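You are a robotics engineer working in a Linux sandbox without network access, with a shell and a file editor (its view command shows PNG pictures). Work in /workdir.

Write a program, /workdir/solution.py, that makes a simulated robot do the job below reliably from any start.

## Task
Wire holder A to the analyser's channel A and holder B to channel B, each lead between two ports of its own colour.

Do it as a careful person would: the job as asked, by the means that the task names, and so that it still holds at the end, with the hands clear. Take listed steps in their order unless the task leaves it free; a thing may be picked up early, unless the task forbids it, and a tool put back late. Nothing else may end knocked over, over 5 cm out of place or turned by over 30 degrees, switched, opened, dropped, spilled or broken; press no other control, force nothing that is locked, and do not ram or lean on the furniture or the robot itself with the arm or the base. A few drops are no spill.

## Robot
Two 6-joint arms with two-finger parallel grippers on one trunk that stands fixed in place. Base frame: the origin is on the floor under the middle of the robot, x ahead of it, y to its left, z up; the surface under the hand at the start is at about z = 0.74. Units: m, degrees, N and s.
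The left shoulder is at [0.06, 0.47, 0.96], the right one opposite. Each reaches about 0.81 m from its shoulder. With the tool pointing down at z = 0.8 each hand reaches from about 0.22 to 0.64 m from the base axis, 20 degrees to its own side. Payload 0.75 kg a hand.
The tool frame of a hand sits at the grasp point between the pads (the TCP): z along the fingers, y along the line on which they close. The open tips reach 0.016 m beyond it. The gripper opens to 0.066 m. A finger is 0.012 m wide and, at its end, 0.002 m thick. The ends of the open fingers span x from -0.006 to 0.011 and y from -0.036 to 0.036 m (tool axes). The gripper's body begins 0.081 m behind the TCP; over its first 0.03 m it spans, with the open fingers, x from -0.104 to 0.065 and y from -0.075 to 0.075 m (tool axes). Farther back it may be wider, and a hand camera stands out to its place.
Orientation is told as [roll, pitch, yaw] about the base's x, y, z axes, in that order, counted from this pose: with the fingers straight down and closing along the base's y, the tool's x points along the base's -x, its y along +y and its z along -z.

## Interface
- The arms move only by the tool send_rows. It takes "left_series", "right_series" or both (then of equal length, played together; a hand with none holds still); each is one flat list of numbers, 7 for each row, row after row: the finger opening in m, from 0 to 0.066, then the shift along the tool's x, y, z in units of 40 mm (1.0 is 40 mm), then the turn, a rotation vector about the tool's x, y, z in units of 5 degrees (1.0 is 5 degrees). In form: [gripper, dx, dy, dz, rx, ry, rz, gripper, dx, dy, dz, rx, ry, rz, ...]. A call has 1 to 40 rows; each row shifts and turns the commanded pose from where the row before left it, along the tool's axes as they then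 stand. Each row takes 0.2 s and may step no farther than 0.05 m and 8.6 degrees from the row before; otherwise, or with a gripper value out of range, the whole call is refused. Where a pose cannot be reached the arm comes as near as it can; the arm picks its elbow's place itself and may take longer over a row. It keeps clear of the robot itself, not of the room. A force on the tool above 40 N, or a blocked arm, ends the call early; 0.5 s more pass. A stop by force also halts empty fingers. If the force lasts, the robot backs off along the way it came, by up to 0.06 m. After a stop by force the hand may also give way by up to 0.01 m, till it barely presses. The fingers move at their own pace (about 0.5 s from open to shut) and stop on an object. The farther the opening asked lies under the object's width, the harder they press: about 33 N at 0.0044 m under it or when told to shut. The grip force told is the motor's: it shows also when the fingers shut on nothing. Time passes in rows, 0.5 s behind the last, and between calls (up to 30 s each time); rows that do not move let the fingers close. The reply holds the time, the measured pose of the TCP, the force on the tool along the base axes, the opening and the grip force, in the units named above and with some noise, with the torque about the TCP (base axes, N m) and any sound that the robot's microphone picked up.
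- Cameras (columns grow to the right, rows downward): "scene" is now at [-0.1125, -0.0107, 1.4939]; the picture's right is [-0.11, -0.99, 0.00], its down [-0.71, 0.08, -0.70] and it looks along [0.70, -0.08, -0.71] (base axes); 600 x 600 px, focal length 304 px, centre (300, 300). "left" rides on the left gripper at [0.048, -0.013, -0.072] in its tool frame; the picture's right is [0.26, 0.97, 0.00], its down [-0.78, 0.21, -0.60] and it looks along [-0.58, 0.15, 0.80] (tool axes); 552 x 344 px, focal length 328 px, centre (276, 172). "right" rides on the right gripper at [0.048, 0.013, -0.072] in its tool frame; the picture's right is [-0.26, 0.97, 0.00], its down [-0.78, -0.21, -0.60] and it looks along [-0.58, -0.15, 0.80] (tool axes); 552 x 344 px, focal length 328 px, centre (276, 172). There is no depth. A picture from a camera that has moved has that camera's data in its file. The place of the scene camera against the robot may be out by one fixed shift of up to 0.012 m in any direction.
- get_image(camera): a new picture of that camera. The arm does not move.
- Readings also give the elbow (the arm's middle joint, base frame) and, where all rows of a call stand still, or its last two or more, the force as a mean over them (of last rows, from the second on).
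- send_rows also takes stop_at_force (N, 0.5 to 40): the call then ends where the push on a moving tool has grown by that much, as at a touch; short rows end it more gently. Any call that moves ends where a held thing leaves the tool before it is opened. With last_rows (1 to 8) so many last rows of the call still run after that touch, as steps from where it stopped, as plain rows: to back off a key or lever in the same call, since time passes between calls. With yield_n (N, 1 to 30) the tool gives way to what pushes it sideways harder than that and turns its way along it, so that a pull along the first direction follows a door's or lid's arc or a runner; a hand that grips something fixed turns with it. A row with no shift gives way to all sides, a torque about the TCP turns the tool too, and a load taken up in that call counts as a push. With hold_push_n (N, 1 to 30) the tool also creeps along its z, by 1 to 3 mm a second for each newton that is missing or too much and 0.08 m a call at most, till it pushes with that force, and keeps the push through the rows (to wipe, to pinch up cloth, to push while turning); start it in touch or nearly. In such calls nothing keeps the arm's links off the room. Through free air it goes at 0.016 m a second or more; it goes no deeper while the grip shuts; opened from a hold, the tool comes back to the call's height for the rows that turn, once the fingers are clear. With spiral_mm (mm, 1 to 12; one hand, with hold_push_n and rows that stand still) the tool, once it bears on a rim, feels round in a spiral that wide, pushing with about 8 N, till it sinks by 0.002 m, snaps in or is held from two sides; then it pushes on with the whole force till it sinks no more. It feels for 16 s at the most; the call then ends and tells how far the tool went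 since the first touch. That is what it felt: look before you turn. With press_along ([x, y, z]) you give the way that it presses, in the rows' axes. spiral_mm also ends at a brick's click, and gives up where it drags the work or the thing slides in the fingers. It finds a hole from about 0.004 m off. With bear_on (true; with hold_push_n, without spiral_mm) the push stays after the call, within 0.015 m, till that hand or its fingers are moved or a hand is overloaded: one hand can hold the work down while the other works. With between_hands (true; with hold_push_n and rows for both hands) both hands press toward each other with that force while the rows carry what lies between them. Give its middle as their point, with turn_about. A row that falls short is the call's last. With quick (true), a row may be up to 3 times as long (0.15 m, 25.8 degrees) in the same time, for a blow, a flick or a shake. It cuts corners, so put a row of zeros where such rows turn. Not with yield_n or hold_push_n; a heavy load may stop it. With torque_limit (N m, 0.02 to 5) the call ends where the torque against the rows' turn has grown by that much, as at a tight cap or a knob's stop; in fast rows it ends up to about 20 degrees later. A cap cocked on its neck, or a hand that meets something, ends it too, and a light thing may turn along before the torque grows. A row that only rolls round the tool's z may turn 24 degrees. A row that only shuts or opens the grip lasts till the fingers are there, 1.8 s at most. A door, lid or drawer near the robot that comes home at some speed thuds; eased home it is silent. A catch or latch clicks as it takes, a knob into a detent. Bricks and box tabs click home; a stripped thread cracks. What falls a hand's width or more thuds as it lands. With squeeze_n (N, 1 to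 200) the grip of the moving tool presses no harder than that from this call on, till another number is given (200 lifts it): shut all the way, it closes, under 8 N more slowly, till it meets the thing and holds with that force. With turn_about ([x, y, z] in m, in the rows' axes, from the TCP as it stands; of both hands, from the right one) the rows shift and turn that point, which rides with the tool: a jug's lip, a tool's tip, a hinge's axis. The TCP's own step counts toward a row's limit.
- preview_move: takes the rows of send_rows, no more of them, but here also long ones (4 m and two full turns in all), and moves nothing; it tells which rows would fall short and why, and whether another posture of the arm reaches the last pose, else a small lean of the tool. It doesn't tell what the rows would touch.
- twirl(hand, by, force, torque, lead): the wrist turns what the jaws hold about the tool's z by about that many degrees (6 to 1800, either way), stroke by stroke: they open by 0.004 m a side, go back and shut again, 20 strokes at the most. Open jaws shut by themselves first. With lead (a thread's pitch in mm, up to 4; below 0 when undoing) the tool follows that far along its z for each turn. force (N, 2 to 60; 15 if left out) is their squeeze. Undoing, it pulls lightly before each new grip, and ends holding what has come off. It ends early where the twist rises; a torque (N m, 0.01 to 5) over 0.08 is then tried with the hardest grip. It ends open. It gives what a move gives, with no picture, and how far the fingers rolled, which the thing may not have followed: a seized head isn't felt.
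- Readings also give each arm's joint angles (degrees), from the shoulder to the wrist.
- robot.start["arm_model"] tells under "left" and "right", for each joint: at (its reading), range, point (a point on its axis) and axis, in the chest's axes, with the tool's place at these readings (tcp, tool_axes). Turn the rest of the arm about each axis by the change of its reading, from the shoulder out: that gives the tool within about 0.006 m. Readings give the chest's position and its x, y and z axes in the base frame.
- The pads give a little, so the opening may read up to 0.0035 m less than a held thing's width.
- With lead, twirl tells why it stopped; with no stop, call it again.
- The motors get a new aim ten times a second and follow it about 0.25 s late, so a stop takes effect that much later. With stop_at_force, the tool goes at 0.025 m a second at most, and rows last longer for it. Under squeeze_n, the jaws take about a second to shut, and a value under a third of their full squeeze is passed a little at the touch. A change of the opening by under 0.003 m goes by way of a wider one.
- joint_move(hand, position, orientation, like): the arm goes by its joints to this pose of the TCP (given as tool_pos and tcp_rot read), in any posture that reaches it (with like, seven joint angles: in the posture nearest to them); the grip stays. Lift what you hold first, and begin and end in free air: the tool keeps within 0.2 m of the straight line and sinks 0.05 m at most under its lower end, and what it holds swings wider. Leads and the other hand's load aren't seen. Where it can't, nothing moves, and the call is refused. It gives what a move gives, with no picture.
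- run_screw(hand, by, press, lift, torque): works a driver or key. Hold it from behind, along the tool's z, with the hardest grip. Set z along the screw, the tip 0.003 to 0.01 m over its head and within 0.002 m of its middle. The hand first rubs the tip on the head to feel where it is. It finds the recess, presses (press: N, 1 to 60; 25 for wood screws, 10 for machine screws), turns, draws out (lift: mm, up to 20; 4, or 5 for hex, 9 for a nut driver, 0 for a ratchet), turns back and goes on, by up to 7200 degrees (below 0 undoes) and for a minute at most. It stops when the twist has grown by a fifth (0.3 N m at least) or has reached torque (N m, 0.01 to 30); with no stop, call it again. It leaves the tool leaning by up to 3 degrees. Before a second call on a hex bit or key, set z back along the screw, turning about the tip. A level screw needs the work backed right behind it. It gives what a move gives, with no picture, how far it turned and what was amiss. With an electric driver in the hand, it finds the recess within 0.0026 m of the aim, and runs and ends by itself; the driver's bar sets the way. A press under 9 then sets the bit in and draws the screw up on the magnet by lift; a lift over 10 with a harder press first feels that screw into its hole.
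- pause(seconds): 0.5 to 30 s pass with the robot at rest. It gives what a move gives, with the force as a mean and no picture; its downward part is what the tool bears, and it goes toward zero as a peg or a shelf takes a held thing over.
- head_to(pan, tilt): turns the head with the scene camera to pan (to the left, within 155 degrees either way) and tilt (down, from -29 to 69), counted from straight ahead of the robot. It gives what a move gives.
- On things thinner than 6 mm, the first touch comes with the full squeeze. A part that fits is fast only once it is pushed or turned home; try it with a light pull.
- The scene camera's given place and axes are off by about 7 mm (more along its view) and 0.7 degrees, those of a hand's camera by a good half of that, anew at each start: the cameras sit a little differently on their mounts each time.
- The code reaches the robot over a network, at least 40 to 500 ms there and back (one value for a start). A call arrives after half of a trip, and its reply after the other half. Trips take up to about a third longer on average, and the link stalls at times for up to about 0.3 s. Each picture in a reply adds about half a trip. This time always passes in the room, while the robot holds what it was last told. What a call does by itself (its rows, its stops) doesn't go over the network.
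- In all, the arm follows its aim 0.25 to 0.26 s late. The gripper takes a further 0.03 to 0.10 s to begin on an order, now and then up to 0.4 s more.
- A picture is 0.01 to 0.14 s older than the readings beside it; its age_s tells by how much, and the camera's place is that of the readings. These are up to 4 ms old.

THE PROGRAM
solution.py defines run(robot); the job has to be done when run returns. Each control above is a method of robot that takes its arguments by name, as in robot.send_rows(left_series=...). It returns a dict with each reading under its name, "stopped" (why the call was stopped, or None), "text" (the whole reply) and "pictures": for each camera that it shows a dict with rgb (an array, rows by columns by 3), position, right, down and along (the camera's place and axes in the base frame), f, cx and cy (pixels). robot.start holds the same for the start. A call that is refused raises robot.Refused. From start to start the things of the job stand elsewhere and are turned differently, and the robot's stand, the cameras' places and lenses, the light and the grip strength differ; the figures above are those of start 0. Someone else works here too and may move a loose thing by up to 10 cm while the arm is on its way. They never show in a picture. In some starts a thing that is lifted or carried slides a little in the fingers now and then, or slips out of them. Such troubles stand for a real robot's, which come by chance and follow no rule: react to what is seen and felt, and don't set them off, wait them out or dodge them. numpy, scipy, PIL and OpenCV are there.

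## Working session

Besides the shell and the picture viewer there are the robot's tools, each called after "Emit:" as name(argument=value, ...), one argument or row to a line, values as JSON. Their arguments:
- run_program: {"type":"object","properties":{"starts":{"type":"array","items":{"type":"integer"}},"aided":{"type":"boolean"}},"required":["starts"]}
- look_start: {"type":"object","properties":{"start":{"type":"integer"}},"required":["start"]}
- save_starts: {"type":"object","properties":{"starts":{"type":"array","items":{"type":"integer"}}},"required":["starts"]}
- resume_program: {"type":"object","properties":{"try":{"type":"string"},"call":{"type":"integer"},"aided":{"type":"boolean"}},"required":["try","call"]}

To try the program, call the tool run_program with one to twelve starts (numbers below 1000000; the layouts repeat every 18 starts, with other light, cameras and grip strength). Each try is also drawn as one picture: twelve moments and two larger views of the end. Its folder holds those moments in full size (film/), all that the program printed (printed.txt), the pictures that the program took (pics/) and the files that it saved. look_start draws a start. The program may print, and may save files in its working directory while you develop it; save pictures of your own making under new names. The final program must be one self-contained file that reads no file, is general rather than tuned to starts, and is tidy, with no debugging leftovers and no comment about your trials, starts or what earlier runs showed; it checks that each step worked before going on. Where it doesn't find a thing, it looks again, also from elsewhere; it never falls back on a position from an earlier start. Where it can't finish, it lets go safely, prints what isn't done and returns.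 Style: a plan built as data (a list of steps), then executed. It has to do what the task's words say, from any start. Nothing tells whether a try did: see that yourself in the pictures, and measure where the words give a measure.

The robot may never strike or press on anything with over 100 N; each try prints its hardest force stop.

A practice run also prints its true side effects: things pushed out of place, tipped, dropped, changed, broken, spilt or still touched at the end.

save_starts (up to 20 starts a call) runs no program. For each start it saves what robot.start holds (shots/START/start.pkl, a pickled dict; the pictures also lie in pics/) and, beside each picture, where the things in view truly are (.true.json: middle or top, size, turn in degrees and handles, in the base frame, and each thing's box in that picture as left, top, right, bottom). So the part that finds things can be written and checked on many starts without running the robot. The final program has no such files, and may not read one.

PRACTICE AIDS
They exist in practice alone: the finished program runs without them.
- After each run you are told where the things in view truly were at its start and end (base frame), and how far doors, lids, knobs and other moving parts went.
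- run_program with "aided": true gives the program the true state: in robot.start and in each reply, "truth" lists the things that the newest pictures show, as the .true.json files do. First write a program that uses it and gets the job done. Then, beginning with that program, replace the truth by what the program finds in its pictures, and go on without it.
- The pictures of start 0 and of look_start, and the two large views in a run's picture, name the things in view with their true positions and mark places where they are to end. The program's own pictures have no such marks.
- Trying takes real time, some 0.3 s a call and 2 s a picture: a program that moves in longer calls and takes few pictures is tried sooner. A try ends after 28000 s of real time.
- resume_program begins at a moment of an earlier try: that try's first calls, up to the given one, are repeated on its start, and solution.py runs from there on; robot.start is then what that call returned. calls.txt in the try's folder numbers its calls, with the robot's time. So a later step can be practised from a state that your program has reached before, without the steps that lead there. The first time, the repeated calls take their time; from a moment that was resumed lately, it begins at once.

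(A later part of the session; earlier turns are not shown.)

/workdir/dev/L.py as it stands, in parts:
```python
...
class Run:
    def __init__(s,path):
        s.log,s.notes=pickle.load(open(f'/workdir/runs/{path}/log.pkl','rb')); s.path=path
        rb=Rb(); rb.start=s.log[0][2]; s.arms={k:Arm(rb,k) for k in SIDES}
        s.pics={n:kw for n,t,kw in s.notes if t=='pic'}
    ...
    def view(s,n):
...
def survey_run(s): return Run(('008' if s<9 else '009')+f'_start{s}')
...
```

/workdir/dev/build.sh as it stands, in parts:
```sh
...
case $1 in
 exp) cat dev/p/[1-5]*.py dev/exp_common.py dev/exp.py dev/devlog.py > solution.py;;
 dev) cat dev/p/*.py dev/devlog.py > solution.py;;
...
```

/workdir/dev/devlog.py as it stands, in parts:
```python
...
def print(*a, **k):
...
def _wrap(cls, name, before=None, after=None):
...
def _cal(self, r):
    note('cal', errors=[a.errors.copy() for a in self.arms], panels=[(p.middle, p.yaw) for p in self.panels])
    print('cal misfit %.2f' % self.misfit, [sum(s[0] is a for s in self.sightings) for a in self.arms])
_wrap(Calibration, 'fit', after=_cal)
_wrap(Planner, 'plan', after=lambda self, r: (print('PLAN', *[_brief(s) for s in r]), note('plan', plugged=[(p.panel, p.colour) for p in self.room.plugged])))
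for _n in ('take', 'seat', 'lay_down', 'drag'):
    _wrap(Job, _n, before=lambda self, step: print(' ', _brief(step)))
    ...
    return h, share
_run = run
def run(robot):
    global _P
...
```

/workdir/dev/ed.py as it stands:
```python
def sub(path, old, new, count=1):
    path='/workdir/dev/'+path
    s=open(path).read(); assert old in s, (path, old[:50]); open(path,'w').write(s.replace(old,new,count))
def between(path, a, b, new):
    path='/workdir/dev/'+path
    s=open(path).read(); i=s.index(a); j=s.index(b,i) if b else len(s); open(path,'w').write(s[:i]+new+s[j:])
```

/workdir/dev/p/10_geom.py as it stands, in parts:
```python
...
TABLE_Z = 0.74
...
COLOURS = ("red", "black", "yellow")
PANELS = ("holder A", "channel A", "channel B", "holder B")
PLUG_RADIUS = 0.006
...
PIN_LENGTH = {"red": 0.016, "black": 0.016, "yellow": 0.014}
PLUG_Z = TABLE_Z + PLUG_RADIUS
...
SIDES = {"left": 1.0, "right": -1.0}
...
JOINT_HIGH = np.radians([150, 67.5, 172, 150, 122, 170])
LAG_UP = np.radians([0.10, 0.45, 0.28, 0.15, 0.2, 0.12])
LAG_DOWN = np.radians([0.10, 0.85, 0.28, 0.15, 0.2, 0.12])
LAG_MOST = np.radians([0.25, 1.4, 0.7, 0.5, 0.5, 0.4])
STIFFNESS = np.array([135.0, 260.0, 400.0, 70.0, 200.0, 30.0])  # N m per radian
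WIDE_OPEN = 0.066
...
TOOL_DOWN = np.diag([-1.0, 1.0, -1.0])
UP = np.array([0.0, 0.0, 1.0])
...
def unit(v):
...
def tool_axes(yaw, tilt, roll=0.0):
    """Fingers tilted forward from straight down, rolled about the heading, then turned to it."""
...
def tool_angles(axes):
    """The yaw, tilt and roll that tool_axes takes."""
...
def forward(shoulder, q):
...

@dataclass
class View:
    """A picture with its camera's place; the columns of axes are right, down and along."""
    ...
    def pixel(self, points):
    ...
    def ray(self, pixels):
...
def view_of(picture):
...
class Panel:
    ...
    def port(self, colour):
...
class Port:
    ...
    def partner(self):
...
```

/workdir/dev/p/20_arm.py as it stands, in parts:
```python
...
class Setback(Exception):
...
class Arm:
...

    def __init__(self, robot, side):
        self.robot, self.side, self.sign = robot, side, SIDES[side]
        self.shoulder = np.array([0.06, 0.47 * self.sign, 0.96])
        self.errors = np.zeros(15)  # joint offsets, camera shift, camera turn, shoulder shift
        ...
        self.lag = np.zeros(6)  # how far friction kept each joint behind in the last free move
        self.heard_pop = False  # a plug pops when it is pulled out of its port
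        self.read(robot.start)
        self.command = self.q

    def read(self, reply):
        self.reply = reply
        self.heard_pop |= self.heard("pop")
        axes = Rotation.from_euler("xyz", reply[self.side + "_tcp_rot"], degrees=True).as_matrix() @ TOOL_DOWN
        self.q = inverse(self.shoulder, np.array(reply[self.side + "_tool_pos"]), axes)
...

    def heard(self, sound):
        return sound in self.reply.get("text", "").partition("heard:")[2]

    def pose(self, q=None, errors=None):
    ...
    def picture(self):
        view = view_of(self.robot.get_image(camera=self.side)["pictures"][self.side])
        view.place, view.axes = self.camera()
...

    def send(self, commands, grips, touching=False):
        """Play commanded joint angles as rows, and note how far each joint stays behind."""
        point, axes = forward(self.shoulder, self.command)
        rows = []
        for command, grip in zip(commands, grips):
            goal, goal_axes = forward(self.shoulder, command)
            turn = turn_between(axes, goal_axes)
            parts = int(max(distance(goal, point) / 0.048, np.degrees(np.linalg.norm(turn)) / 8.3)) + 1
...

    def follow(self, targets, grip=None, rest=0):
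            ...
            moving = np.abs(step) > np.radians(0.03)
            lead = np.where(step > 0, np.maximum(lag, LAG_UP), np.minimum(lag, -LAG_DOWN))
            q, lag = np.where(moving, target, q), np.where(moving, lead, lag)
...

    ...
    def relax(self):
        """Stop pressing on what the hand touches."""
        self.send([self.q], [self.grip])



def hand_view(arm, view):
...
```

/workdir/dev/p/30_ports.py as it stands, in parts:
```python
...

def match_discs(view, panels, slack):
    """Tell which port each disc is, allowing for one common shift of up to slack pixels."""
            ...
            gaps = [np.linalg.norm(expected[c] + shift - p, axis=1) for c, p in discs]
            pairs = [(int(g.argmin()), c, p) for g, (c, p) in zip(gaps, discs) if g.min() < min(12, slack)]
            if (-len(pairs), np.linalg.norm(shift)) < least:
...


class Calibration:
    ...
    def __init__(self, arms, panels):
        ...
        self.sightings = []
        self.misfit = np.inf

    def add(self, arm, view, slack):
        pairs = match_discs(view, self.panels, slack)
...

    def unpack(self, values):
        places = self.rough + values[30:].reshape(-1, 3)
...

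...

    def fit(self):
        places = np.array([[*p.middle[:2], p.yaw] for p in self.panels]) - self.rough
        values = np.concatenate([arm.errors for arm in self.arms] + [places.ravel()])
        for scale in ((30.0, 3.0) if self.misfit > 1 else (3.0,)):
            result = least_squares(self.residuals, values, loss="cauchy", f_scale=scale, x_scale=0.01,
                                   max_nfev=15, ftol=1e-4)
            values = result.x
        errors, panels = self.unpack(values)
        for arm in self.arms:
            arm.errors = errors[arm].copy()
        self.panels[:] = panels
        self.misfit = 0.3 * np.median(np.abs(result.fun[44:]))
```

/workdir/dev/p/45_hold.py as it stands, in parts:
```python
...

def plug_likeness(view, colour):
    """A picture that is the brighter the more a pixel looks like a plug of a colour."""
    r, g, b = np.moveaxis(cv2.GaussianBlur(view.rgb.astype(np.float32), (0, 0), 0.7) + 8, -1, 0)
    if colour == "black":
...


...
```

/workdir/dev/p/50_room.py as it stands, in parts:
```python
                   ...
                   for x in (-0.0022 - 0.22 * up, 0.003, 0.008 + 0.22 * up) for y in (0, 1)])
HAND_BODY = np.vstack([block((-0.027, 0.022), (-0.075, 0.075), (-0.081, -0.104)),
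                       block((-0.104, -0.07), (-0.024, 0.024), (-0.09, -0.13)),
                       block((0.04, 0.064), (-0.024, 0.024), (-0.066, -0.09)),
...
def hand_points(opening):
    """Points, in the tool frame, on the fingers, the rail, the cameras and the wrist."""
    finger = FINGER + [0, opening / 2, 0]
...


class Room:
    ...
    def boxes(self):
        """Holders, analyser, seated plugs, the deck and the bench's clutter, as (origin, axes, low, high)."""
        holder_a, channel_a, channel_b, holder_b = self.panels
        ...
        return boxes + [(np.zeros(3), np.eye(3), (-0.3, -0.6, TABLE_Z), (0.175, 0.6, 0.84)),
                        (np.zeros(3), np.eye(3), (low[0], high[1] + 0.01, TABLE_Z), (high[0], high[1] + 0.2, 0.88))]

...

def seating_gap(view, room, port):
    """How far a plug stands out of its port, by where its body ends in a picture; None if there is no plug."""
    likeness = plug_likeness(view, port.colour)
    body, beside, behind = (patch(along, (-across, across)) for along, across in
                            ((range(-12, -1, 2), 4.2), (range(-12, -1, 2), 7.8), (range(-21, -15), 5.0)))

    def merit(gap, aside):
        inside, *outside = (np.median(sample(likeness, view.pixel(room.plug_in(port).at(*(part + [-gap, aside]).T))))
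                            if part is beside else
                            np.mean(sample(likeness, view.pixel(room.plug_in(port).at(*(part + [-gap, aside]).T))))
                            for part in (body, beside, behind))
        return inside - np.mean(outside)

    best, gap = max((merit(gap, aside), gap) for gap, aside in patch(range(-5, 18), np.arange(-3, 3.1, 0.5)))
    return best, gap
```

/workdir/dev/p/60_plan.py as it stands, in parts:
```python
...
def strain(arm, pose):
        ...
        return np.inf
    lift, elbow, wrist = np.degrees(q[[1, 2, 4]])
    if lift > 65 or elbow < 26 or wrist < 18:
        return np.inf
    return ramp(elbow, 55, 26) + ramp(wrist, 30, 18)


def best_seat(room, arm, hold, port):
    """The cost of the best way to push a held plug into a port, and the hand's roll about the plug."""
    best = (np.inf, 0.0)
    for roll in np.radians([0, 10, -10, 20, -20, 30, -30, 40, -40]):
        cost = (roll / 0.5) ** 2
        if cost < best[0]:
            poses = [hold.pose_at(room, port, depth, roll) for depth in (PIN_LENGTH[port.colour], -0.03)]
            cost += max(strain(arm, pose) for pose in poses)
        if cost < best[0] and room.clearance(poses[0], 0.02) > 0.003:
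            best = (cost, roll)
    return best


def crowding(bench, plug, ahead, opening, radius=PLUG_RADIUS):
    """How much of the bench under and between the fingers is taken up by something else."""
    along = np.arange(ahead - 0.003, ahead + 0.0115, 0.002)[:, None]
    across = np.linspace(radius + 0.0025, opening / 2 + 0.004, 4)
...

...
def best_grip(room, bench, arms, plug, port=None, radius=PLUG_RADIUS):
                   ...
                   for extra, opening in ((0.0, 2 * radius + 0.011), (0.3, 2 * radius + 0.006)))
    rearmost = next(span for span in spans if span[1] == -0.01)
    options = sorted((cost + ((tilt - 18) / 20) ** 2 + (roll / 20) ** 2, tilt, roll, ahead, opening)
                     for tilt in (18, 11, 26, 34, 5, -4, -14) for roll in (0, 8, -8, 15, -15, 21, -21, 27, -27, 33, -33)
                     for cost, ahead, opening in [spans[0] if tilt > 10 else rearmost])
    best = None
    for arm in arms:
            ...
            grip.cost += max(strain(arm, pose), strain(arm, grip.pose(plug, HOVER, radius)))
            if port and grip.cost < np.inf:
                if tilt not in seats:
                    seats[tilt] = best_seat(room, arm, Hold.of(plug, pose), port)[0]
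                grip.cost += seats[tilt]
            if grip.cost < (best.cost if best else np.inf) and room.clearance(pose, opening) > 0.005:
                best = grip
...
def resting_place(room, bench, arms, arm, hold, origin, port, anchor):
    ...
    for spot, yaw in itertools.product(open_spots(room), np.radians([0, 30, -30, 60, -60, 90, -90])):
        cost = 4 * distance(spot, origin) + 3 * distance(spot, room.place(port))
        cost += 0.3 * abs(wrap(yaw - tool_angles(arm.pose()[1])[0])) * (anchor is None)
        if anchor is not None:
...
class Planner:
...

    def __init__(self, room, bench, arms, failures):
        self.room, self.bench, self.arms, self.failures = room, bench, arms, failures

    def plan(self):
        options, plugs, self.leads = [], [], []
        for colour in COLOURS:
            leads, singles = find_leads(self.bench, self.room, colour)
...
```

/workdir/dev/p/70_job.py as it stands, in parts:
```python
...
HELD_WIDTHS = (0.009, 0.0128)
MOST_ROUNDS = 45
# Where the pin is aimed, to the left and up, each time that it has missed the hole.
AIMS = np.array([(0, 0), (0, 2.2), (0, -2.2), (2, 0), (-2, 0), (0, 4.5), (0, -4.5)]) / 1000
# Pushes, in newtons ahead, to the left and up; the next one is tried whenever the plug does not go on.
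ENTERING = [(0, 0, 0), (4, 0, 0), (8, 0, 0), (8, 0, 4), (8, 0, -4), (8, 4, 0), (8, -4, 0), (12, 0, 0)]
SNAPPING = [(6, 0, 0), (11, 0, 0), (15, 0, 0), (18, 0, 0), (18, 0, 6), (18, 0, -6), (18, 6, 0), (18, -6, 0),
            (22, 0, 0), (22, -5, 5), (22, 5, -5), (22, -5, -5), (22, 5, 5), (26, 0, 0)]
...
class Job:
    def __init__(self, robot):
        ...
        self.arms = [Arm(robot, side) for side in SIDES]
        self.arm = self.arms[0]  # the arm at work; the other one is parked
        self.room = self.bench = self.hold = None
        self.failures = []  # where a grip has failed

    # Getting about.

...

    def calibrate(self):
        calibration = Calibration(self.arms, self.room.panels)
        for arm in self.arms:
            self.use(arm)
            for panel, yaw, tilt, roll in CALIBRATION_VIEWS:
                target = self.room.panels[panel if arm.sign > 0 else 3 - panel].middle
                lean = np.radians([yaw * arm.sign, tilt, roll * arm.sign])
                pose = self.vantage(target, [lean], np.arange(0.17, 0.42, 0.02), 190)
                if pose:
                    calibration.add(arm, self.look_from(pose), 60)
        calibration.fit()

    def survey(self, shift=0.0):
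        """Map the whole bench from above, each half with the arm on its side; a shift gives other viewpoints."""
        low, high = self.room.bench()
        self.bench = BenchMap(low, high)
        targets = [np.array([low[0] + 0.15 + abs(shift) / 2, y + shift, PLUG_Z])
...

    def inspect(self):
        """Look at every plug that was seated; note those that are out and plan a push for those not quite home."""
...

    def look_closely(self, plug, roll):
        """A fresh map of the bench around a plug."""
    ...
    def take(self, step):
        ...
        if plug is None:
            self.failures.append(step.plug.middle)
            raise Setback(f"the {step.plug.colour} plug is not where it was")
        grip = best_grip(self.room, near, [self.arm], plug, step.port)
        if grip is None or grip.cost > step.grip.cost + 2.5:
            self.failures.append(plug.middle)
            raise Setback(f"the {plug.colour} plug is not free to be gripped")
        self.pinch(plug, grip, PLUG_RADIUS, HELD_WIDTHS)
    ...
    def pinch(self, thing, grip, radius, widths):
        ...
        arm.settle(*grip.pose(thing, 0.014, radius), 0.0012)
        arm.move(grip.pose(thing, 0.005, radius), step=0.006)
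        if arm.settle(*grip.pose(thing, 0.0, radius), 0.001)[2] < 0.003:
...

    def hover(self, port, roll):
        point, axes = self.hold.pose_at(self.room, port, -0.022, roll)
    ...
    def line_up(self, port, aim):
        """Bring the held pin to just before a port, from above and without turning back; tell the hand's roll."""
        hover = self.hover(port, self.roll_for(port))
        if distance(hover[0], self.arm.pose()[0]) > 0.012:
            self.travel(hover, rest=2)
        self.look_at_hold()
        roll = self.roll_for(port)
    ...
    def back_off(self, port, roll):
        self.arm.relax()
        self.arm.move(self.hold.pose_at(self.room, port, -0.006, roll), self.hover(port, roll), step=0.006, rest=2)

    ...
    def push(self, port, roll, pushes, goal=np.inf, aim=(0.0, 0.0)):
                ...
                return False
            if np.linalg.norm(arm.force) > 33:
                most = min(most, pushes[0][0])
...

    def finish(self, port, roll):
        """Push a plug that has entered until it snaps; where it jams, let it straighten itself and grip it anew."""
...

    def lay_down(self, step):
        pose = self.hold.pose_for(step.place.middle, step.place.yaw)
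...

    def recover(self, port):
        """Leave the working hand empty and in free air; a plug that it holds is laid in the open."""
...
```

```bash
cd /workdir/dev; python3 - <<'E'
from ed import *
sub('p/10_geom.py','''LAG_UP = np.radians([0.10, 0.45, 0.28, 0.15, 0.2, 0.12])
LAG_DOWN = np.radians([0.10, 0.85, 0.28, 0.15, 0.2, 0.12])
LAG_MOST = np.radians([0.25, 1.4, 0.7, 0.5, 0.5, 0.4])
''','''LAG_LEAST = np.radians([0.12, 0.7, 0.3, 0.15, 0.2, 0.12])  # how far friction keeps a joint behind
LAG_MOST = np.radians([0.35, 1.5, 0.7, 0.5, 0.55, 0.5])
''')
sub('p/10_geom.py','''@dataclass
class View:''','''def sag(q):
    """How far the arm's weight draws each joint past its command."""
    reach = np.hypot(*forward(np.zeros(3), q)[0][:2])
    return np.radians([0, 2.6 * reach, 0.43, 0, 0, 0])


@dataclass
class View:''')

sub('p/20_arm.py','''    def __init__(self, robot, side):
        self.robot, self.side, self.sign = robot, side, SIDES[side]
''','''    def __init__(self, robot, side, sounds):
        self.robot, self.side, self.sign = robot, side, SIDES[side]
        self.sounds = sounds  # a plug snaps when it comes home and pops when it is pulled out
''')
sub('p/20_arm.py','''        self.heard_pop = False  # a plug pops when it is pulled out of its port
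''','')
sub('p/20_arm.py','''        self.reply = reply
        self.heard_pop |= self.heard("pop")
''','''        self.reply = self.listen(reply)
''')
sub('p/20_arm.py','''    def heard(self, sound):
        return sound in self.reply.get("text", "").partition("heard:")[2]
''','''    def listen(self, reply):
        heard = reply.get("text", "").partition("heard:")[2]
        self.sounds.update(sound for sound in ("snap", "pop") if sound in heard)
        return reply
''')
sub('p/20_arm.py','''view_of(self.robot.get_image(camera=self.side)["pictures"][self.side])''','''view_of(self.listen(self.robot.get_image(camera=self.side))["pictures"][self.side])''')
sub('p/20_arm.py','''    def send(self, commands, grips, touching=False):
        """Play commanded joint angles as rows, and note how far each joint stays behind."""
        point, axes = forward(self.shoulder, self.command)
        rows = []
        for command, grip in zip(commands, grips):
            goal, goal_axes = forward(self.shoulder, command)
''','''    def commanded_pose(self, command):
        return forward(self.shoulder, command - sag(command))

    def renew_command(self):
        """Command the present pose outright: rows only add to the command, which any stop changes for both arms."""
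        command = self.q + self.lag
        point, axes = self.commanded_pose(command)
        turn = Rotation.from_matrix(axes @ TOOL_DOWN).as_euler("xyz", degrees=True)
        try:
            self.read(self.robot.joint_move(hand=self.side, position=point.tolist(), orientation=turn.tolist(),
                                            like=list(self.reply[self.side + "_joint angles"])))
        except self.robot.Refused:
            return
        self.command = self.q + sag(self.q) if self.reply["stopped"] else command

    def send(self, commands, grips, touching=False):
        """Play commanded joint angles as rows, and note how far each joint stays behind."""
        point, axes = self.commanded_pose(self.command)
        rows = []
        for command, grip in zip(commands, grips):
            goal, goal_axes = self.commanded_pose(command)
''')
sub('p/20_arm.py','''                self.command = self.q
                return False''','''                self.command = self.q + sag(self.q)
                return False''')
sub('p/20_arm.py','np.maximum(lag, LAG_UP), np.minimum(lag, -LAG_DOWN))','np.maximum(lag, LAG_LEAST), np.minimum(lag, -LAG_LEAST))')
sub('p/20_arm.py','''        self.send([self.q], [self.grip])


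''','''        self.send([self.q], [self.grip])

''')

sub('p/50_room.py','''HAND_BODY = np.vstack([block((-0.027, 0.022), (-0.075, 0.075), (-0.081, -0.104)),
''','''HAND_BODY = np.vstack([block((-0.026, 0.022), (-0.03, 0.03), (-0.053, -0.066)),
                       block((-0.027, 0.022), (-0.075, 0.075), (-0.081, -0.104)),
''')
sub('p/50_room.py','on the fingers, the rail,','on the fingers, their slides and rail,')
sub('p/50_room.py','''the deck and the bench's clutter, as''','''the deck, the clutter and the side wall, as''')
sub('p/50_room.py','''(high[0], high[1] + 0.2, 0.88))]''','''(high[0], high[1] + 0.2, 0.88)),
                        (np.zeros(3), np.eye(3), (0.1, low[1] - 0.1, TABLE_Z), (0.9, low[1] - 0.025, 1.3))]''')
between('p/50_room.py','def seating_gap',None,'''def seating_gap(view, room, port):
    """How far a plug stands out of its port, by where its body ends as seen from above; None if it is out."""
    likeness, seated = plug_likeness(view, port.colour), room.plug_in(port)
    parts = [patch(along, (-across, across)) for along, across in
             ((range(-12, -1, 2), 4.2), (range(-12, -1, 2), 7.8), (range(-21, -15), 5.0))]

    def merit(gap, aside):
        body, beside, behind = (sample(likeness, view.pixel(seated.at(*(part + [-gap, aside]).T))).mean()
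                                for part in parts)
        return body - (beside + behind) / 2

    best, gap = max((merit(gap, aside), gap) for gap, aside in patch(range(-2, 18), np.arange(-4, 4.1, 0.5)))
    return gap if best > PLUG_CONTRAST[port.colour] else None


''')
sub('p/45_hold.py','''

def plug_likeness''','''PLUG_CONTRAST = {"red": 0.6, "black": 0.2, "yellow": 0.65}  # the least by which a plug stands out in that picture


def plug_likeness''')

between('p/60_plan.py','    lift, elbow, wrist = np.degrees','def crowding','''    lift, elbow, wrist = np.degrees(q[[1, 2, 4]])
    if lift > 66 or elbow < 21 or wrist < 16:
        return np.inf
    near_limit = ramp(lift, 63, 66) + ramp(elbow, 28, 21) + ramp(wrist, 20, 16)
    return ramp(elbow, 55, 26) + ramp(wrist, 30, 18) + 5 * near_limit


def best_seat(room, arm, hold, port):
    """The cost of the best way to push a held plug into a port, and the hand's roll about the plug."""
    best = (np.inf, 0.0)
    for roll in np.radians([0, 10, -10, 20, -20, 30, -30, 40, -40]):
        cost = (roll / 0.5) ** 2
        if cost < best[0]:
            poses = [hold.pose_at(room, port, depth, roll) for depth in (PIN_LENGTH[port.colour], -0.03)]
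            cost += max(strain(arm, pose) for pose in poses)
        if cost < best[0]:
            gap = room.clearance(poses[0], 0.02)
            best = min(best, (cost + 4 * ramp(gap, 0.005, 0.0) if gap > 0 else np.inf, roll))
    return best


''')
sub('p/60_plan.py','''            if port and grip.cost < np.inf:
                if tilt not in seats:
                    seats[tilt] = best_seat(room, arm, Hold.of(plug, pose), port)[0]
                grip.cost += seats[tilt]
''','''            if port and grip.cost < np.inf:
                if (tilt, ahead) not in seats:
                    seats[tilt, ahead] = best_seat(room, arm, Hold.of(plug, pose), port)[0]
                grip.cost += seats[tilt, ahead]
''')
sub('p/60_plan.py','''    rearmost = next(span for span in spans if span[1] == -0.01)
    options = sorted((cost + ((tilt - 18) / 20) ** 2 + (roll / 20) ** 2, tilt, roll, ahead, opening)
                     for tilt in (18, 11, 26, 34, 5, -4, -14) for roll in (0, 8, -8, 15, -15, 21, -21, 27, -27, 33, -33)
                     for cost, ahead, opening in [spans[0] if tilt > 10 else rearmost])
''','''    choices = {next(span for span in spans if span[1] <= most) for most in (-0.001, -0.004, -0.007, -0.01)}
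    options = sorted((cost + ((tilt - 18) / 20) ** 2 + (roll / 20) ** 2, tilt, roll, ahead, opening)
                     for tilt in (18, 11, 26, 34, 5, -4, -14) for roll in (0, 8, -8, 15, -15, 21, -21, 27, -27, 33, -33)
                     for cost, ahead, opening in choices if tilt > 10 or ahead == -0.01)
''')
sub('p/60_plan.py','''bench, arms, failures

    def plan(self):
        options, plugs, self.leads = [], [], []
''','''bench, arms, failures
        self.leads = []

    def plan(self):
        options, plugs = [], []
''')
E
sed -i 's/s.arms={k:Arm(rb,k) for k in SIDES}/s.arms={k:Arm(rb,k,set()) for k in SIDES}/' L.py; cat t_plan.py
```

```text
from t_map import *
def brief(st):
    n=type(st).__name__
    if n=='Take': return 'T(%s %s %.2f,%.2f t%.0f r%.0f c%.1f)'%(st.grip.arm.side[0],st.plug.colour[0],*st.plug.middle[:2],np.degrees(st.grip.tilt),np.degrees(st.grip.roll),st.grip.cost)
    if n=='Drag': return 'D(%s %.2f,%.2f->%.2f,%.2f)'%(st.piece.colour[0],*st.piece.middle[:2],*st.goal[:2])
    if n=='LayDown': return 'L(%.2f,%.2f,%.0f)'%(*st.place.middle[:2],np.degrees(st.place.yaw))
    return n[0]+str(st.port.panel)
def one(s):
    r=survey_run(s); m=make(r); arms=list(r.arms.values()); t0=time.time()
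    pl=Planner(r.room,m,arms,[]).plan()
    return f'{s} '+' '.join(map(brief,pl))+' %.1fs'%(time.time()-t0)
if __name__=='__main__':
    from multiprocessing import Pool
    print(*Pool(6).map(one,[s for s in range(18) if s!=9]),sep='\n')
```

```bash
cd /workdir/dev; grep -n "def sag\|LAG_LEAST\|renew_command\|PLUG_CONTRAST\|near_limit\|choices = \|self.leads = " p/*.py | cut -c1-140; grep -n "heard\|Arm(robot" p/70_job.py; grep -n "Arm(" L.py t_*.py | cut -c1-120
```

```text
p/10_geom.py:33:LAG_LEAST = np.radians([0.12, 0.7, 0.3, 0.15, 0.2, 0.12])  # how far friction keeps a joint behind
p/10_geom.py:118:def sag(q):
p/20_arm.py:79:    def renew_command(self):
p/20_arm.py:121:            lead = np.where(step > 0, np.maximum(lag, LAG_LEAST), np.minimum(lag, -LAG_LEAST))
p/40_plugs.py:231:    choices = [choice for count in range(unfinished + 1) for choice in itertools.combinations(leads, count)
p/45_hold.py:57:PLUG_CONTRAST = {"red": 0.6, "black": 0.2, "yellow": 0.65}  # the least by which a plug stands out in that picture
p/50_room.py:107:    return gap if best > PLUG_CONTRAST[port.colour] else None
p/60_plan.py:33:    near_limit = ramp(lift, 63, 66) + ramp(elbow, 28, 21) + ramp(wrist, 20, 16)
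p/60_plan.py:34:    return ramp(elbow, 55, 26) + ramp(wrist, 30, 18) + 5 * near_limit
p/60_plan.py:71:    choices = {next(span for span in spans if span[1] <= most) for most in (-0.001, -0.004, -0.007, -0.01)}
p/60_plan.py:174:        self.leads = []
20:        self.arms = [Arm(robot, side) for side in SIDES]
129:            arm.heard_pop = False
251:            if arm.heard("snap") or depth > goal:
265:            if self.arm.heard("snap") or self.push(port, roll, SNAPPING):
318:        if len(self.room.plugged) == len(ALL_PORTS) or any(arm.heard_pop for arm in self.arms):
L.py:12:        rb=Rb(); rb.start=s.log[0][2]; s.arms={k:Arm(rb,k,set()) for k in SIDES}
t_cal.py:9:    arms={s:Arm(rb,s) for s in SIDES}; k=0
```

```bash
cd /workdir/dev; python3 - <<'E'
from ed import *
J='p/70_job.py'
between('p/50_room.py','def seating_gap',None,'''def seating_gap(view, room, port):
    """How far a plug stands out of its port, by where its body ends as seen from above; infinite if it is out."""
    likeness, axis, middle = plug_likeness(view, port.colour), room.axis(port), room.plug_in(port).middle
    ways = np.array([axis, unit(np.cross(axis, view.place - middle))])
    parts = [patch(along, (-across, across)) for along, across in
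             ((range(-12, -1, 2), 4.2), (range(-12, -1, 2), 7.8), (range(-21, -15), 5.0))]

    def merit(gap, aside):
        body, beside, behind = (sample(likeness, view.pixel(middle + (part + [-gap, aside]) @ ways)).mean()
                                for part in parts)
        return body - (beside + behind) / 2

    best, gap = max((merit(gap, aside), gap) for gap, aside in patch(range(-2, 18), np.arange(-4, 4.1, 0.5)))
    return gap if best > PLUG_CONTRAST[port.colour] else np.inf


''')
between('p/60_plan.py','@dataclass\nclass PushHome','@dataclass\nclass LayDown','''@dataclass
class DrawOut:
    """Grip a plug that stands out of its port by a gap, and draw it out to be seated anew."""
    port: Port
    gap: float


''')
between(J,'SNAPPING = ','    # Getting about.','''SNAPPING = [(6, 0, 0), (11, 0, 0), (15, 0, 0), (18, 0, 0), (18, 0, 4), (18, 0, -4), (18, 4, 0), (18, -4, 0),
            (22, 0, 0), (25, 0, 0)]
HARD_PUSH = 31
ENTERED = 0.0065
LOOSE_GAP = 0.0055


class Job:
    def __init__(self, robot):
        self.robot = robot
        self.sounds = set()
        self.arms = [Arm(robot, side, self.sounds) for side in SIDES]
        self.arm = self.arms[0]  # the arm at work; the other one is parked
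        self.room = self.bench = self.hold = None
        self.failures = []  # where a grip has failed
        self.doubts = set()  # the panels that need a look
        self.redone = []  # the ports whose plugs were drawn out again

''')
sub(J,'''MOST_ROUNDS = 45
''','''MOST_ROUNDS = 45
MOST_STOPS = 12
''')
sub(J,'''        arm = self.arm
        start = arm.pose()
        held =''','''        arm = self.arm
        arm.renew_command()
        start = arm.pose()
        held =''')
sub(J,'''        for arm in self.arms:
            arm.move(self.park_pose(arm), step=0.045)
''','''        for arm in self.arms:
            arm.renew_command()
            arm.move(self.park_pose(arm), step=0.045)
''')
between(J,'    def calibrate(self):','    def survey(','''    def calibrate(self):
        calibration = Calibration(self.arms, self.room.panels)
        for turn in (0, 12, -12):
            for arm in self.arms:
                self.use(arm)
                for panel, yaw, tilt, roll in CALIBRATION_VIEWS:
                    target = self.room.panels[panel if arm.sign > 0 else 3 - panel].middle
                    lean = np.radians([(yaw + turn) * arm.sign, tilt, roll * arm.sign])
                    pose = self.vantage(target, [lean], np.arange(0.17, 0.42, 0.02), 190)
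                    if pose:
                        calibration.add(arm, self.look_from(pose))
            if calibration.fit():
                return
        raise Setback("the hand cameras do not agree on where the ports are")

''')
between(J,'    def inspect(self):','    def look_closely(','''    def seating_gaps(self, index):
        """How far the plugs stand out of a panel's ports; what is not as expected gets a second look."""
        self.use(self.arms[index // 2])
        arm, gaps = self.arm, {}
        ports = [Port(index, colour) for colour in COLOURS]

        def slant(lean):
            along, across, _ = np.abs(tool_axes(*lean) @ arm.mount[:, 2])
            return along + 0.3 * across

        for yaws in ((-90, -70), (-40, -15)):
            leans = np.radians(list(itertools.product(yaws, (-24, -12, 0, 12), (0, -12, 12, -24, 24))))
            pose = self.vantage(self.room.plug_in(ports[1]).middle, sorted(leans * [arm.sign, 1, 1], key=slant),
                                (0.21, 0.25, 0.29))
            if pose:
                view = self.look_from(pose)
                gaps = {port: min(seating_gap(view, self.room, port), gaps.get(port, np.inf)) for port in ports}
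                if all(gap < LOOSE_GAP if port in self.room.plugged else gap == np.inf for port, gap in gaps.items()):
                    break
        return gaps

    def inspect(self):
        """Look at the doubtful panels: note the plugs that are out, and plan anew for one that is not quite home."""
        for index in sorted(self.doubts, reverse=self.arm.sign < 0):
            for port, gap in self.seating_gaps(index).items():
                if gap == np.inf:
                    self.room.plugged.discard(port)
                elif (gap > LOOSE_GAP or port not in self.room.plugged) and self.redone.count(port) < 2:
                    return [DrawOut(port, gap), Seat(port)]
            self.doubts.remove(index)
        return []

''')
sub(J,'''            self.failures.append(step.plug.middle)
''','')
sub(J,'''            self.failures.append(plug.middle)
''','')
between(J,'        arm.move(grip.pose(thing, 0.005, radius), step=0.006)','    def hover(','''        arm.move(grip.pose(thing, 0.006, radius), step=0.006)
        beyond = 0.0015 * (radius < PLUG_RADIUS)
        if arm.settle(*grip.pose(thing, -beyond, radius), 0.001, 2)[2] < 0.006 + beyond:
            arm.set_grip(0.0, 5)
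            if widths[0] < arm.width < widths[1]:
                return
        raise Setback(f"the fingers did not get hold of the {thing.colour} lead")

    def let_go(self, opening=0.02):
        """Open the fingers a little and draw them back along themselves."""
        arm = self.arm
        self.hold = None
        arm.relax()
        arm.set_grip(opening)
        point, axes = arm.pose()
        for direction in (-axes[:, 2], UP, unit(arm.shoulder - point)):
            way = arm.way([(point + 0.04 * direction, axes)], 0.014)
            if way and arm.follow(way):
                return

    def seat(self, step):
        port, jams = step.port, 0
        for aim in AIMS:
            roll = self.line_up(port, aim)
            self.sounds.discard("snap")
            if self.push(port, roll, ENTERING, ENTERED, aim):
                if "snap" in self.sounds or self.push(port, roll, SNAPPING):
                    self.room.plugged.add(port)
                    return self.let_go()
                jams += 1
            self.back_off(port, roll)
            if jams > 1:
                break
        raise Setback(f"the plug does not go into {port}")

''')
sub(J,'''        hover = self.hover(port, self.roll_for(port))
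        if distance(hover[0], self.arm.pose()[0]) > 0.012:
            self.travel(hover, rest=2)
''','''        self.travel(self.hover(port, self.roll_for(port)), rest=2)
''')
sub(J,'''self.hover(port, roll), step=0.006, rest=2)''','''self.hover(port, roll), step=0.006)''')
sub(J,'''            if arm.heard("snap") or depth > goal:''','''            if "snap" in self.sounds or depth > goal:''')
sub(J,'''np.linalg.norm(arm.force) > 33:''','''np.linalg.norm(arm.force) > HARD_PUSH:''')
between(J,'    def finish(self','    def lay_down(','''    def draw_out(self, step):
        port = step.port
        self.redone.append(port)
        self.room.plugged.discard(port)
        self.use(self.arms[port.panel // 2])
        arm, plug = self.arm, Plug(port.colour, PLUG_Z * UP, 0.0)
        hold = Hold.of(plug, Grip(arm, np.radians(20), 0.0, -0.005, 0.023).pose(plug))
        roll = best_seat(self.room, arm, hold, port)[1]
        point, axes = hold.pose_at(self.room, port, PIN_LENGTH[port.colour] + 0.002 - step.gap, roll)
        self.travel((point - HOVER * axes[:, 2], axes), grip=0.023)
        for above in (0.012, -0.001):
            arm.settle(point - above * axes[:, 2], axes, 0.0012)
        arm.set_grip(0.0, 5)
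        self.hold = hold
        self.look_at_hold()
        self.back_off(port, roll)

''')
between(J,'    def recover(self, port):',None,'''    # Working through the plans.

    def empty_hand(self, port=None):
        """Leave the working hand empty and in free air; a plug that it holds is laid in the open."""
        arm = self.arm
        if self.hold and arm.width > HELD_WIDTHS[0]:
            anchored = port and port.partner() in self.room.plugged
            anchor = self.room.plug_in(port.partner()).at(-0.024) if anchored else None
            places = (resting_place(self.room, self.bench, self.arms, arm, self.hold, arm.pose()[0], goal, anchor)
                      for goal in (port, None))
            place = next(filter(None, places), None)
            if place:
                try:
                    return self.lay_down(LayDown(port, anchor, place))
                except Setback as setback:
                    print(f"Letting go: {setback}.")
        if arm.grip < WIDE_OPEN:
            self.let_go()

    def note_failure(self, step):
        if isinstance(step, (Take, Drag)):
            self.failures.append(step.plug.middle if isinstance(step, Take) else step.piece.middle)
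        elif isinstance(step, (Seat, DrawOut)):
            self.doubts.add(step.port.panel)

    def next_steps(self):
        """A plan from a fresh look at the ports and the bench; empty if nothing more can be done."""
        if "pop" in self.sounds or len(self.room.plugged) == len(ALL_PORTS):
            self.sounds.discard("pop")
            self.doubts |= {port.panel for port in self.room.plugged}
        steps = self.inspect()
        for shift in (0.0, 0.07, -0.07):
            if steps or len(self.room.plugged) == len(ALL_PORTS):
                break
            self.survey(shift)
            steps = Planner(self.room, self.bench, self.arms, self.failures).plan()
        return steps

    def wire(self):
        actions = {Take: self.take, Seat: self.seat, DrawOut: self.draw_out, LayDown: self.lay_down, Drag: self.drag}
        for _ in range(MOST_ROUNDS):
            step = None
            try:
                plan = self.next_steps()
                if not plan:
                    return
                for step in plan:
                    actions[type(step)](step)
            except Setback as setback:
                print(f"Planning anew: {setback}.")
                self.note_failure(step)
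                self.empty_hand(getattr(step, "port", None))
            if sum(arm.stops for arm in self.arms) > MOST_STOPS:
                raise Setback("the arms are stopped too often")

    def withdraw(self):
        self.empty_hand()
        if self.room:
            self.travel(self.park_pose(self.arm))

    def report(self):
        unwired = [str(port) for port in ALL_PORTS if not self.room or port not in self.room.plugged]
        print(f"Not done: no plug is home in {', '.join(unwired)}." if unwired else "Both holders are wired.")


def run(robot):
    job = Job(robot)
    for stages in ([job.locate_panels, job.calibrate, job.wire], [job.withdraw]):
        try:
            for stage in stages:
                stage()
        except (Setback, robot.Refused) as trouble:
            print(f"Cannot go on: {trouble}.")
    job.report()
''')
sub('p/20_arm.py','''        self.read(robot.start)
''','''        self.stops = 0
        self.read(robot.start)
''')
sub('p/20_arm.py','''                self.command = self.q + sag(self.q)
                return False''','''                self.command = self.q + sag(self.q)
                self.stops += 1
                return False''')
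sub('p/60_plan.py','''        cost = 4 * distance(spot, origin) + 3 * distance(spot, room.place(port))
''','''        cost = 4 * distance(spot, origin) + (3 * distance(spot, room.place(port)) if port else 0)
''')
# calibration
C='p/30_ports.py'
between(C,'    def add(self, arm, view, slack):','    def unpack','''    def add(self, arm, view):
        pairs = match_discs(view, self.panels)
        if len(pairs) >= 2:
            self.sightings.append((arm, arm.q.copy(), view.focal, view.centre, pairs))

''')
sub(C,'def match_discs(view, panels, slack):','def match_discs(view, panels, slack=60):')
sub(C,'g.min() < min(12, slack)]','g.min() < 12]')
sub(C,'''        self.misfit = np.inf
''','')
between(C,'    def fit(self):',None,'''    def fit(self):
        """Correct the arms and the panels, if there are enough sightings and they agree; tell whether they do."""
        values = np.zeros(30 + self.rough.size)
        for scale in (30.0, 3.0):
            result = least_squares(self.residuals, values, loss="cauchy", f_scale=scale, x_scale=0.01,
                                   max_nfev=15, ftol=1e-4)
            values = result.x
        seen = {index for *_, pairs in self.sightings for index, _, _ in pairs}
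        fewest = min(sum(sighting[0] is arm for sighting in self.sightings) for arm in self.arms)
        if len(seen) < len(PANELS) or fewest < 6 or np.median(np.abs(result.fun[len(values) + 2:])) > 1:
            return False
        errors, self.panels[:] = self.unpack(values)
        for arm in self.arms:
            arm.errors = errors[arm].copy()
        return True


''')
D='devlog.py'
sub(D,'''    print('cal misfit %.2f' % self.misfit, [''','''    print('cal', r, [''')
sub(D,"('take', 'seat', 'lay_down', 'drag')","('take', 'seat', 'lay_down', 'drag', 'draw_out')")
sub(D,'''_run = run
''','''_wrap(Job, 'seating_gaps', after=lambda self, r, i: print('   gaps', i, [round(1000 * g) if g < 1 else None for g in r.values()]))
_run = run
''')
E
cat > t_insp.py <<'E'
from L import *
for s in range(0,18,2):
    r=survey_run(s); j=Job.__new__(Job); j.room=r.room; j.arms=list(r.arms.values()); out=''
    r.room.plugged=set(ALL_PORTS)
    def look(pose):
        global out
        p,R=pose; pl,t=j.arm.camera_in_hand(); ray=R@t[:,2]; out+=' (%.0f,%.0f|%.0f)'%(*np.degrees(np.arcsin(ray[:2])),np.degrees(tool_angles(R)[0])); return None
    j.look_from=look; j.use=lambda a: setattr(j,'arm',a)
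    seating_gap=lambda *a: np.inf
    for i in range(4): out+=' |'; j.seating_gaps(i)
    print(s,out)
E
./build.sh dev; python3 t_insp.py; python3 t_plan.py
```

```text
0 T(l y 0.41,0.32 t18 r0 c0.0) S0 T(l y 0.43,-0.00 t26 r0 c0.9) S1 4.4s
1 T(l b 0.40,0.24 t18 r0 c0.0) L(0.36,0.19,90) 8.7s
2 T(l y 0.53,0.17 t18 r-8 c0.6) S0 T(r y 0.48,-0.15 t18 r8 c0.3) S1 3.7s
3 T(r b 0.35,-0.25 t18 r0 c0.1) L(0.30,-0.32,90) 5.4s
4 T(r b 0.43,-0.14 t18 r-8 c0.3) S2 T(r b 0.48,-0.47 t26 r15 c1.5) S3 3.9s
5 T(r b 0.44,-0.61 t11 r0 c0.2) S3 T(r b 0.42,-0.28 t18 r0 c0.4) S2 4.8s
6 T(r b 0.42,-0.13 t18 r0 c0.0) L(0.37,-0.23,90) 10.9s
7 T(r r 0.39,-0.37 t18 r0 c0.3) L(0.35,-0.32,-90) 7.6s
8 T(r b 0.36,-0.39 t18 r0 c0.1) L(0.27,-0.29,-90) 7.8s
10 T(l y 0.40,0.14 t18 r-8 c0.4) L(0.30,0.09,90) 12.5s
11 T(r b 0.36,-0.06 t18 r0 c0.0) S2 T(r b 0.42,-0.38 t11 r0 c0.3) S3 9.3s
12 T(l b 0.33,0.03 t18 r0 c0.0) L(0.30,0.08,-90) 7.8s
13 T(l y 0.44,0.32 t18 r0 c0.0) S0 T(l y 0.47,-0.00 t18 r27 c3.4) S1 3.9s
14 T(l y 0.38,0.39 t18 r0 c0.0) S0 T(l y 0.35,0.06 t18 r0 c0.1) S1 5.8s
15 T(r b 0.38,-0.10 t18 r0 c0.2) L(0.30,-0.07,-90) 3.8s
16 T(r b 0.51,-0.55 t11 r0 c0.2) S3 T(r b 0.51,-0.23 t34 r-21 c2.0) S2 3.2s
17 T(r b 0.36,-0.13 t18 r0 c0.0) L(0.30,-0.17,90) 4.7sTraceback (most recent call last):
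  File "/workdir/dev/t_insp.py", line 10, in <module>
    for i in range(4): out+=' |'; j.seating_gaps(i)
                                  ~~~~~~~~~~~~~~^^^
  File "/workdir/dev/p/70_job.py", line 143, in seating_gaps
    gaps = {port: min(seating_gap(view, self.room, port), gaps.get(port, np.inf)) for port in ports}
                      ~~~~~~~~~~~^^^^^^^^^^^^^^^^^^^^^^^
  File "/workdir/dev/p/50_room.py", line 97, in seating_gap
    likeness, axis, middle = plug_likeness(view, port.colour), room.axis(port), room.plug_in(port).middle
                             ~~~~~~~~~~~~~^^^^^^^^^^^^^^^^^^^
  File "/workdir/dev/p/45_hold.py", line 62, in plug_likeness
    r, g, b = np.moveaxis(cv2.GaussianBlur(view.rgb.astype(np.float32), (0, 0), 0.7) + 8, -1, 0)
                                           ^^^^^^^^
AttributeError: 'NoneType' object has no attribute 'rgb'
```

```bash
cd /workdir/dev; sed -i 's/^    seating_gap=lambda/    sys.modules["L"].seating_gap=lambda/' t_insp.py; python3 t_insp.py; cat >> devlog.py <<'E'
E
python3 - <<'E'
import re
s=open('/workdir/solution.py').read()
# practice hook: leave two plugs only half in
s+='''
_push = Job.push; _HALF = []
def _half(self, port, roll, pushes, *a):
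    if pushes is SNAPPING and port not in _HALF and port in (Port(1, 'black'), Port(3, 'red')):
        _HALF.append(port); print('HALF', port); return True
    return _push(self, port, roll, pushes, *a)
Job.push = _half
'''
open('/tmp/sol_half.py','w').write(s)
E
```

```text
0  | (1,-12|-70) (7,-10|-40) | (1,-47|-90) (19,-19|-15) | (-3,11|90) (7,9|40) | (1,12|70) (-1,19|40)
2  | (1,-47|-90) (22,-8|-15) | (17,-47|-90) (28,-35|-40) | (-3,11|90) (10,6|15) | (1,12|70) (7,9|40)
4  | (1,-12|-70) (7,-10|-40) | (1,-47|-90) (19,-19|-15) | (-3,11|90) (7,10|40) | (1,12|70) (-1,19|40)
6  | (-3,-11|-90) (7,-10|-40) | (1,-47|-90) (19,-19|-15) | (-2,23|90) (10,6|15) | (1,12|70) (-0,19|40)
8  | (1,-12|-70) (-0,-19|-40) | (-1,-36|-90) (8,-18|-15) | (-2,23|90) (-1,19|40) | (1,11|70) (-1,19|40)
10  | (-2,-23|-90) (10,-6|-15) | (0,-47|-90) (19,-31|-40) | (1,12|70) (-1,19|40) | (1,12|70) (-1,19|40)
12  | (1,-12|-70) (-0,-19|-40) | (-1,-35|-90) (8,-17|-15) | (1,12|70) (-1,19|40) | (1,12|70) (-1,19|40)
14  | (1,-12|-70) (-1,-19|-40) | (-1,-35|-90) (7,-17|-15) | (1,12|70) (-1,19|40) | (1,12|70) (-1,19|40)
16  | (-1,-35|-90) (9,-25|-40) | (9,-47|-90) (31,-19|-15) | (-2,24|90) (9,26|40) | (1,12|70) (7,10|40)
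```

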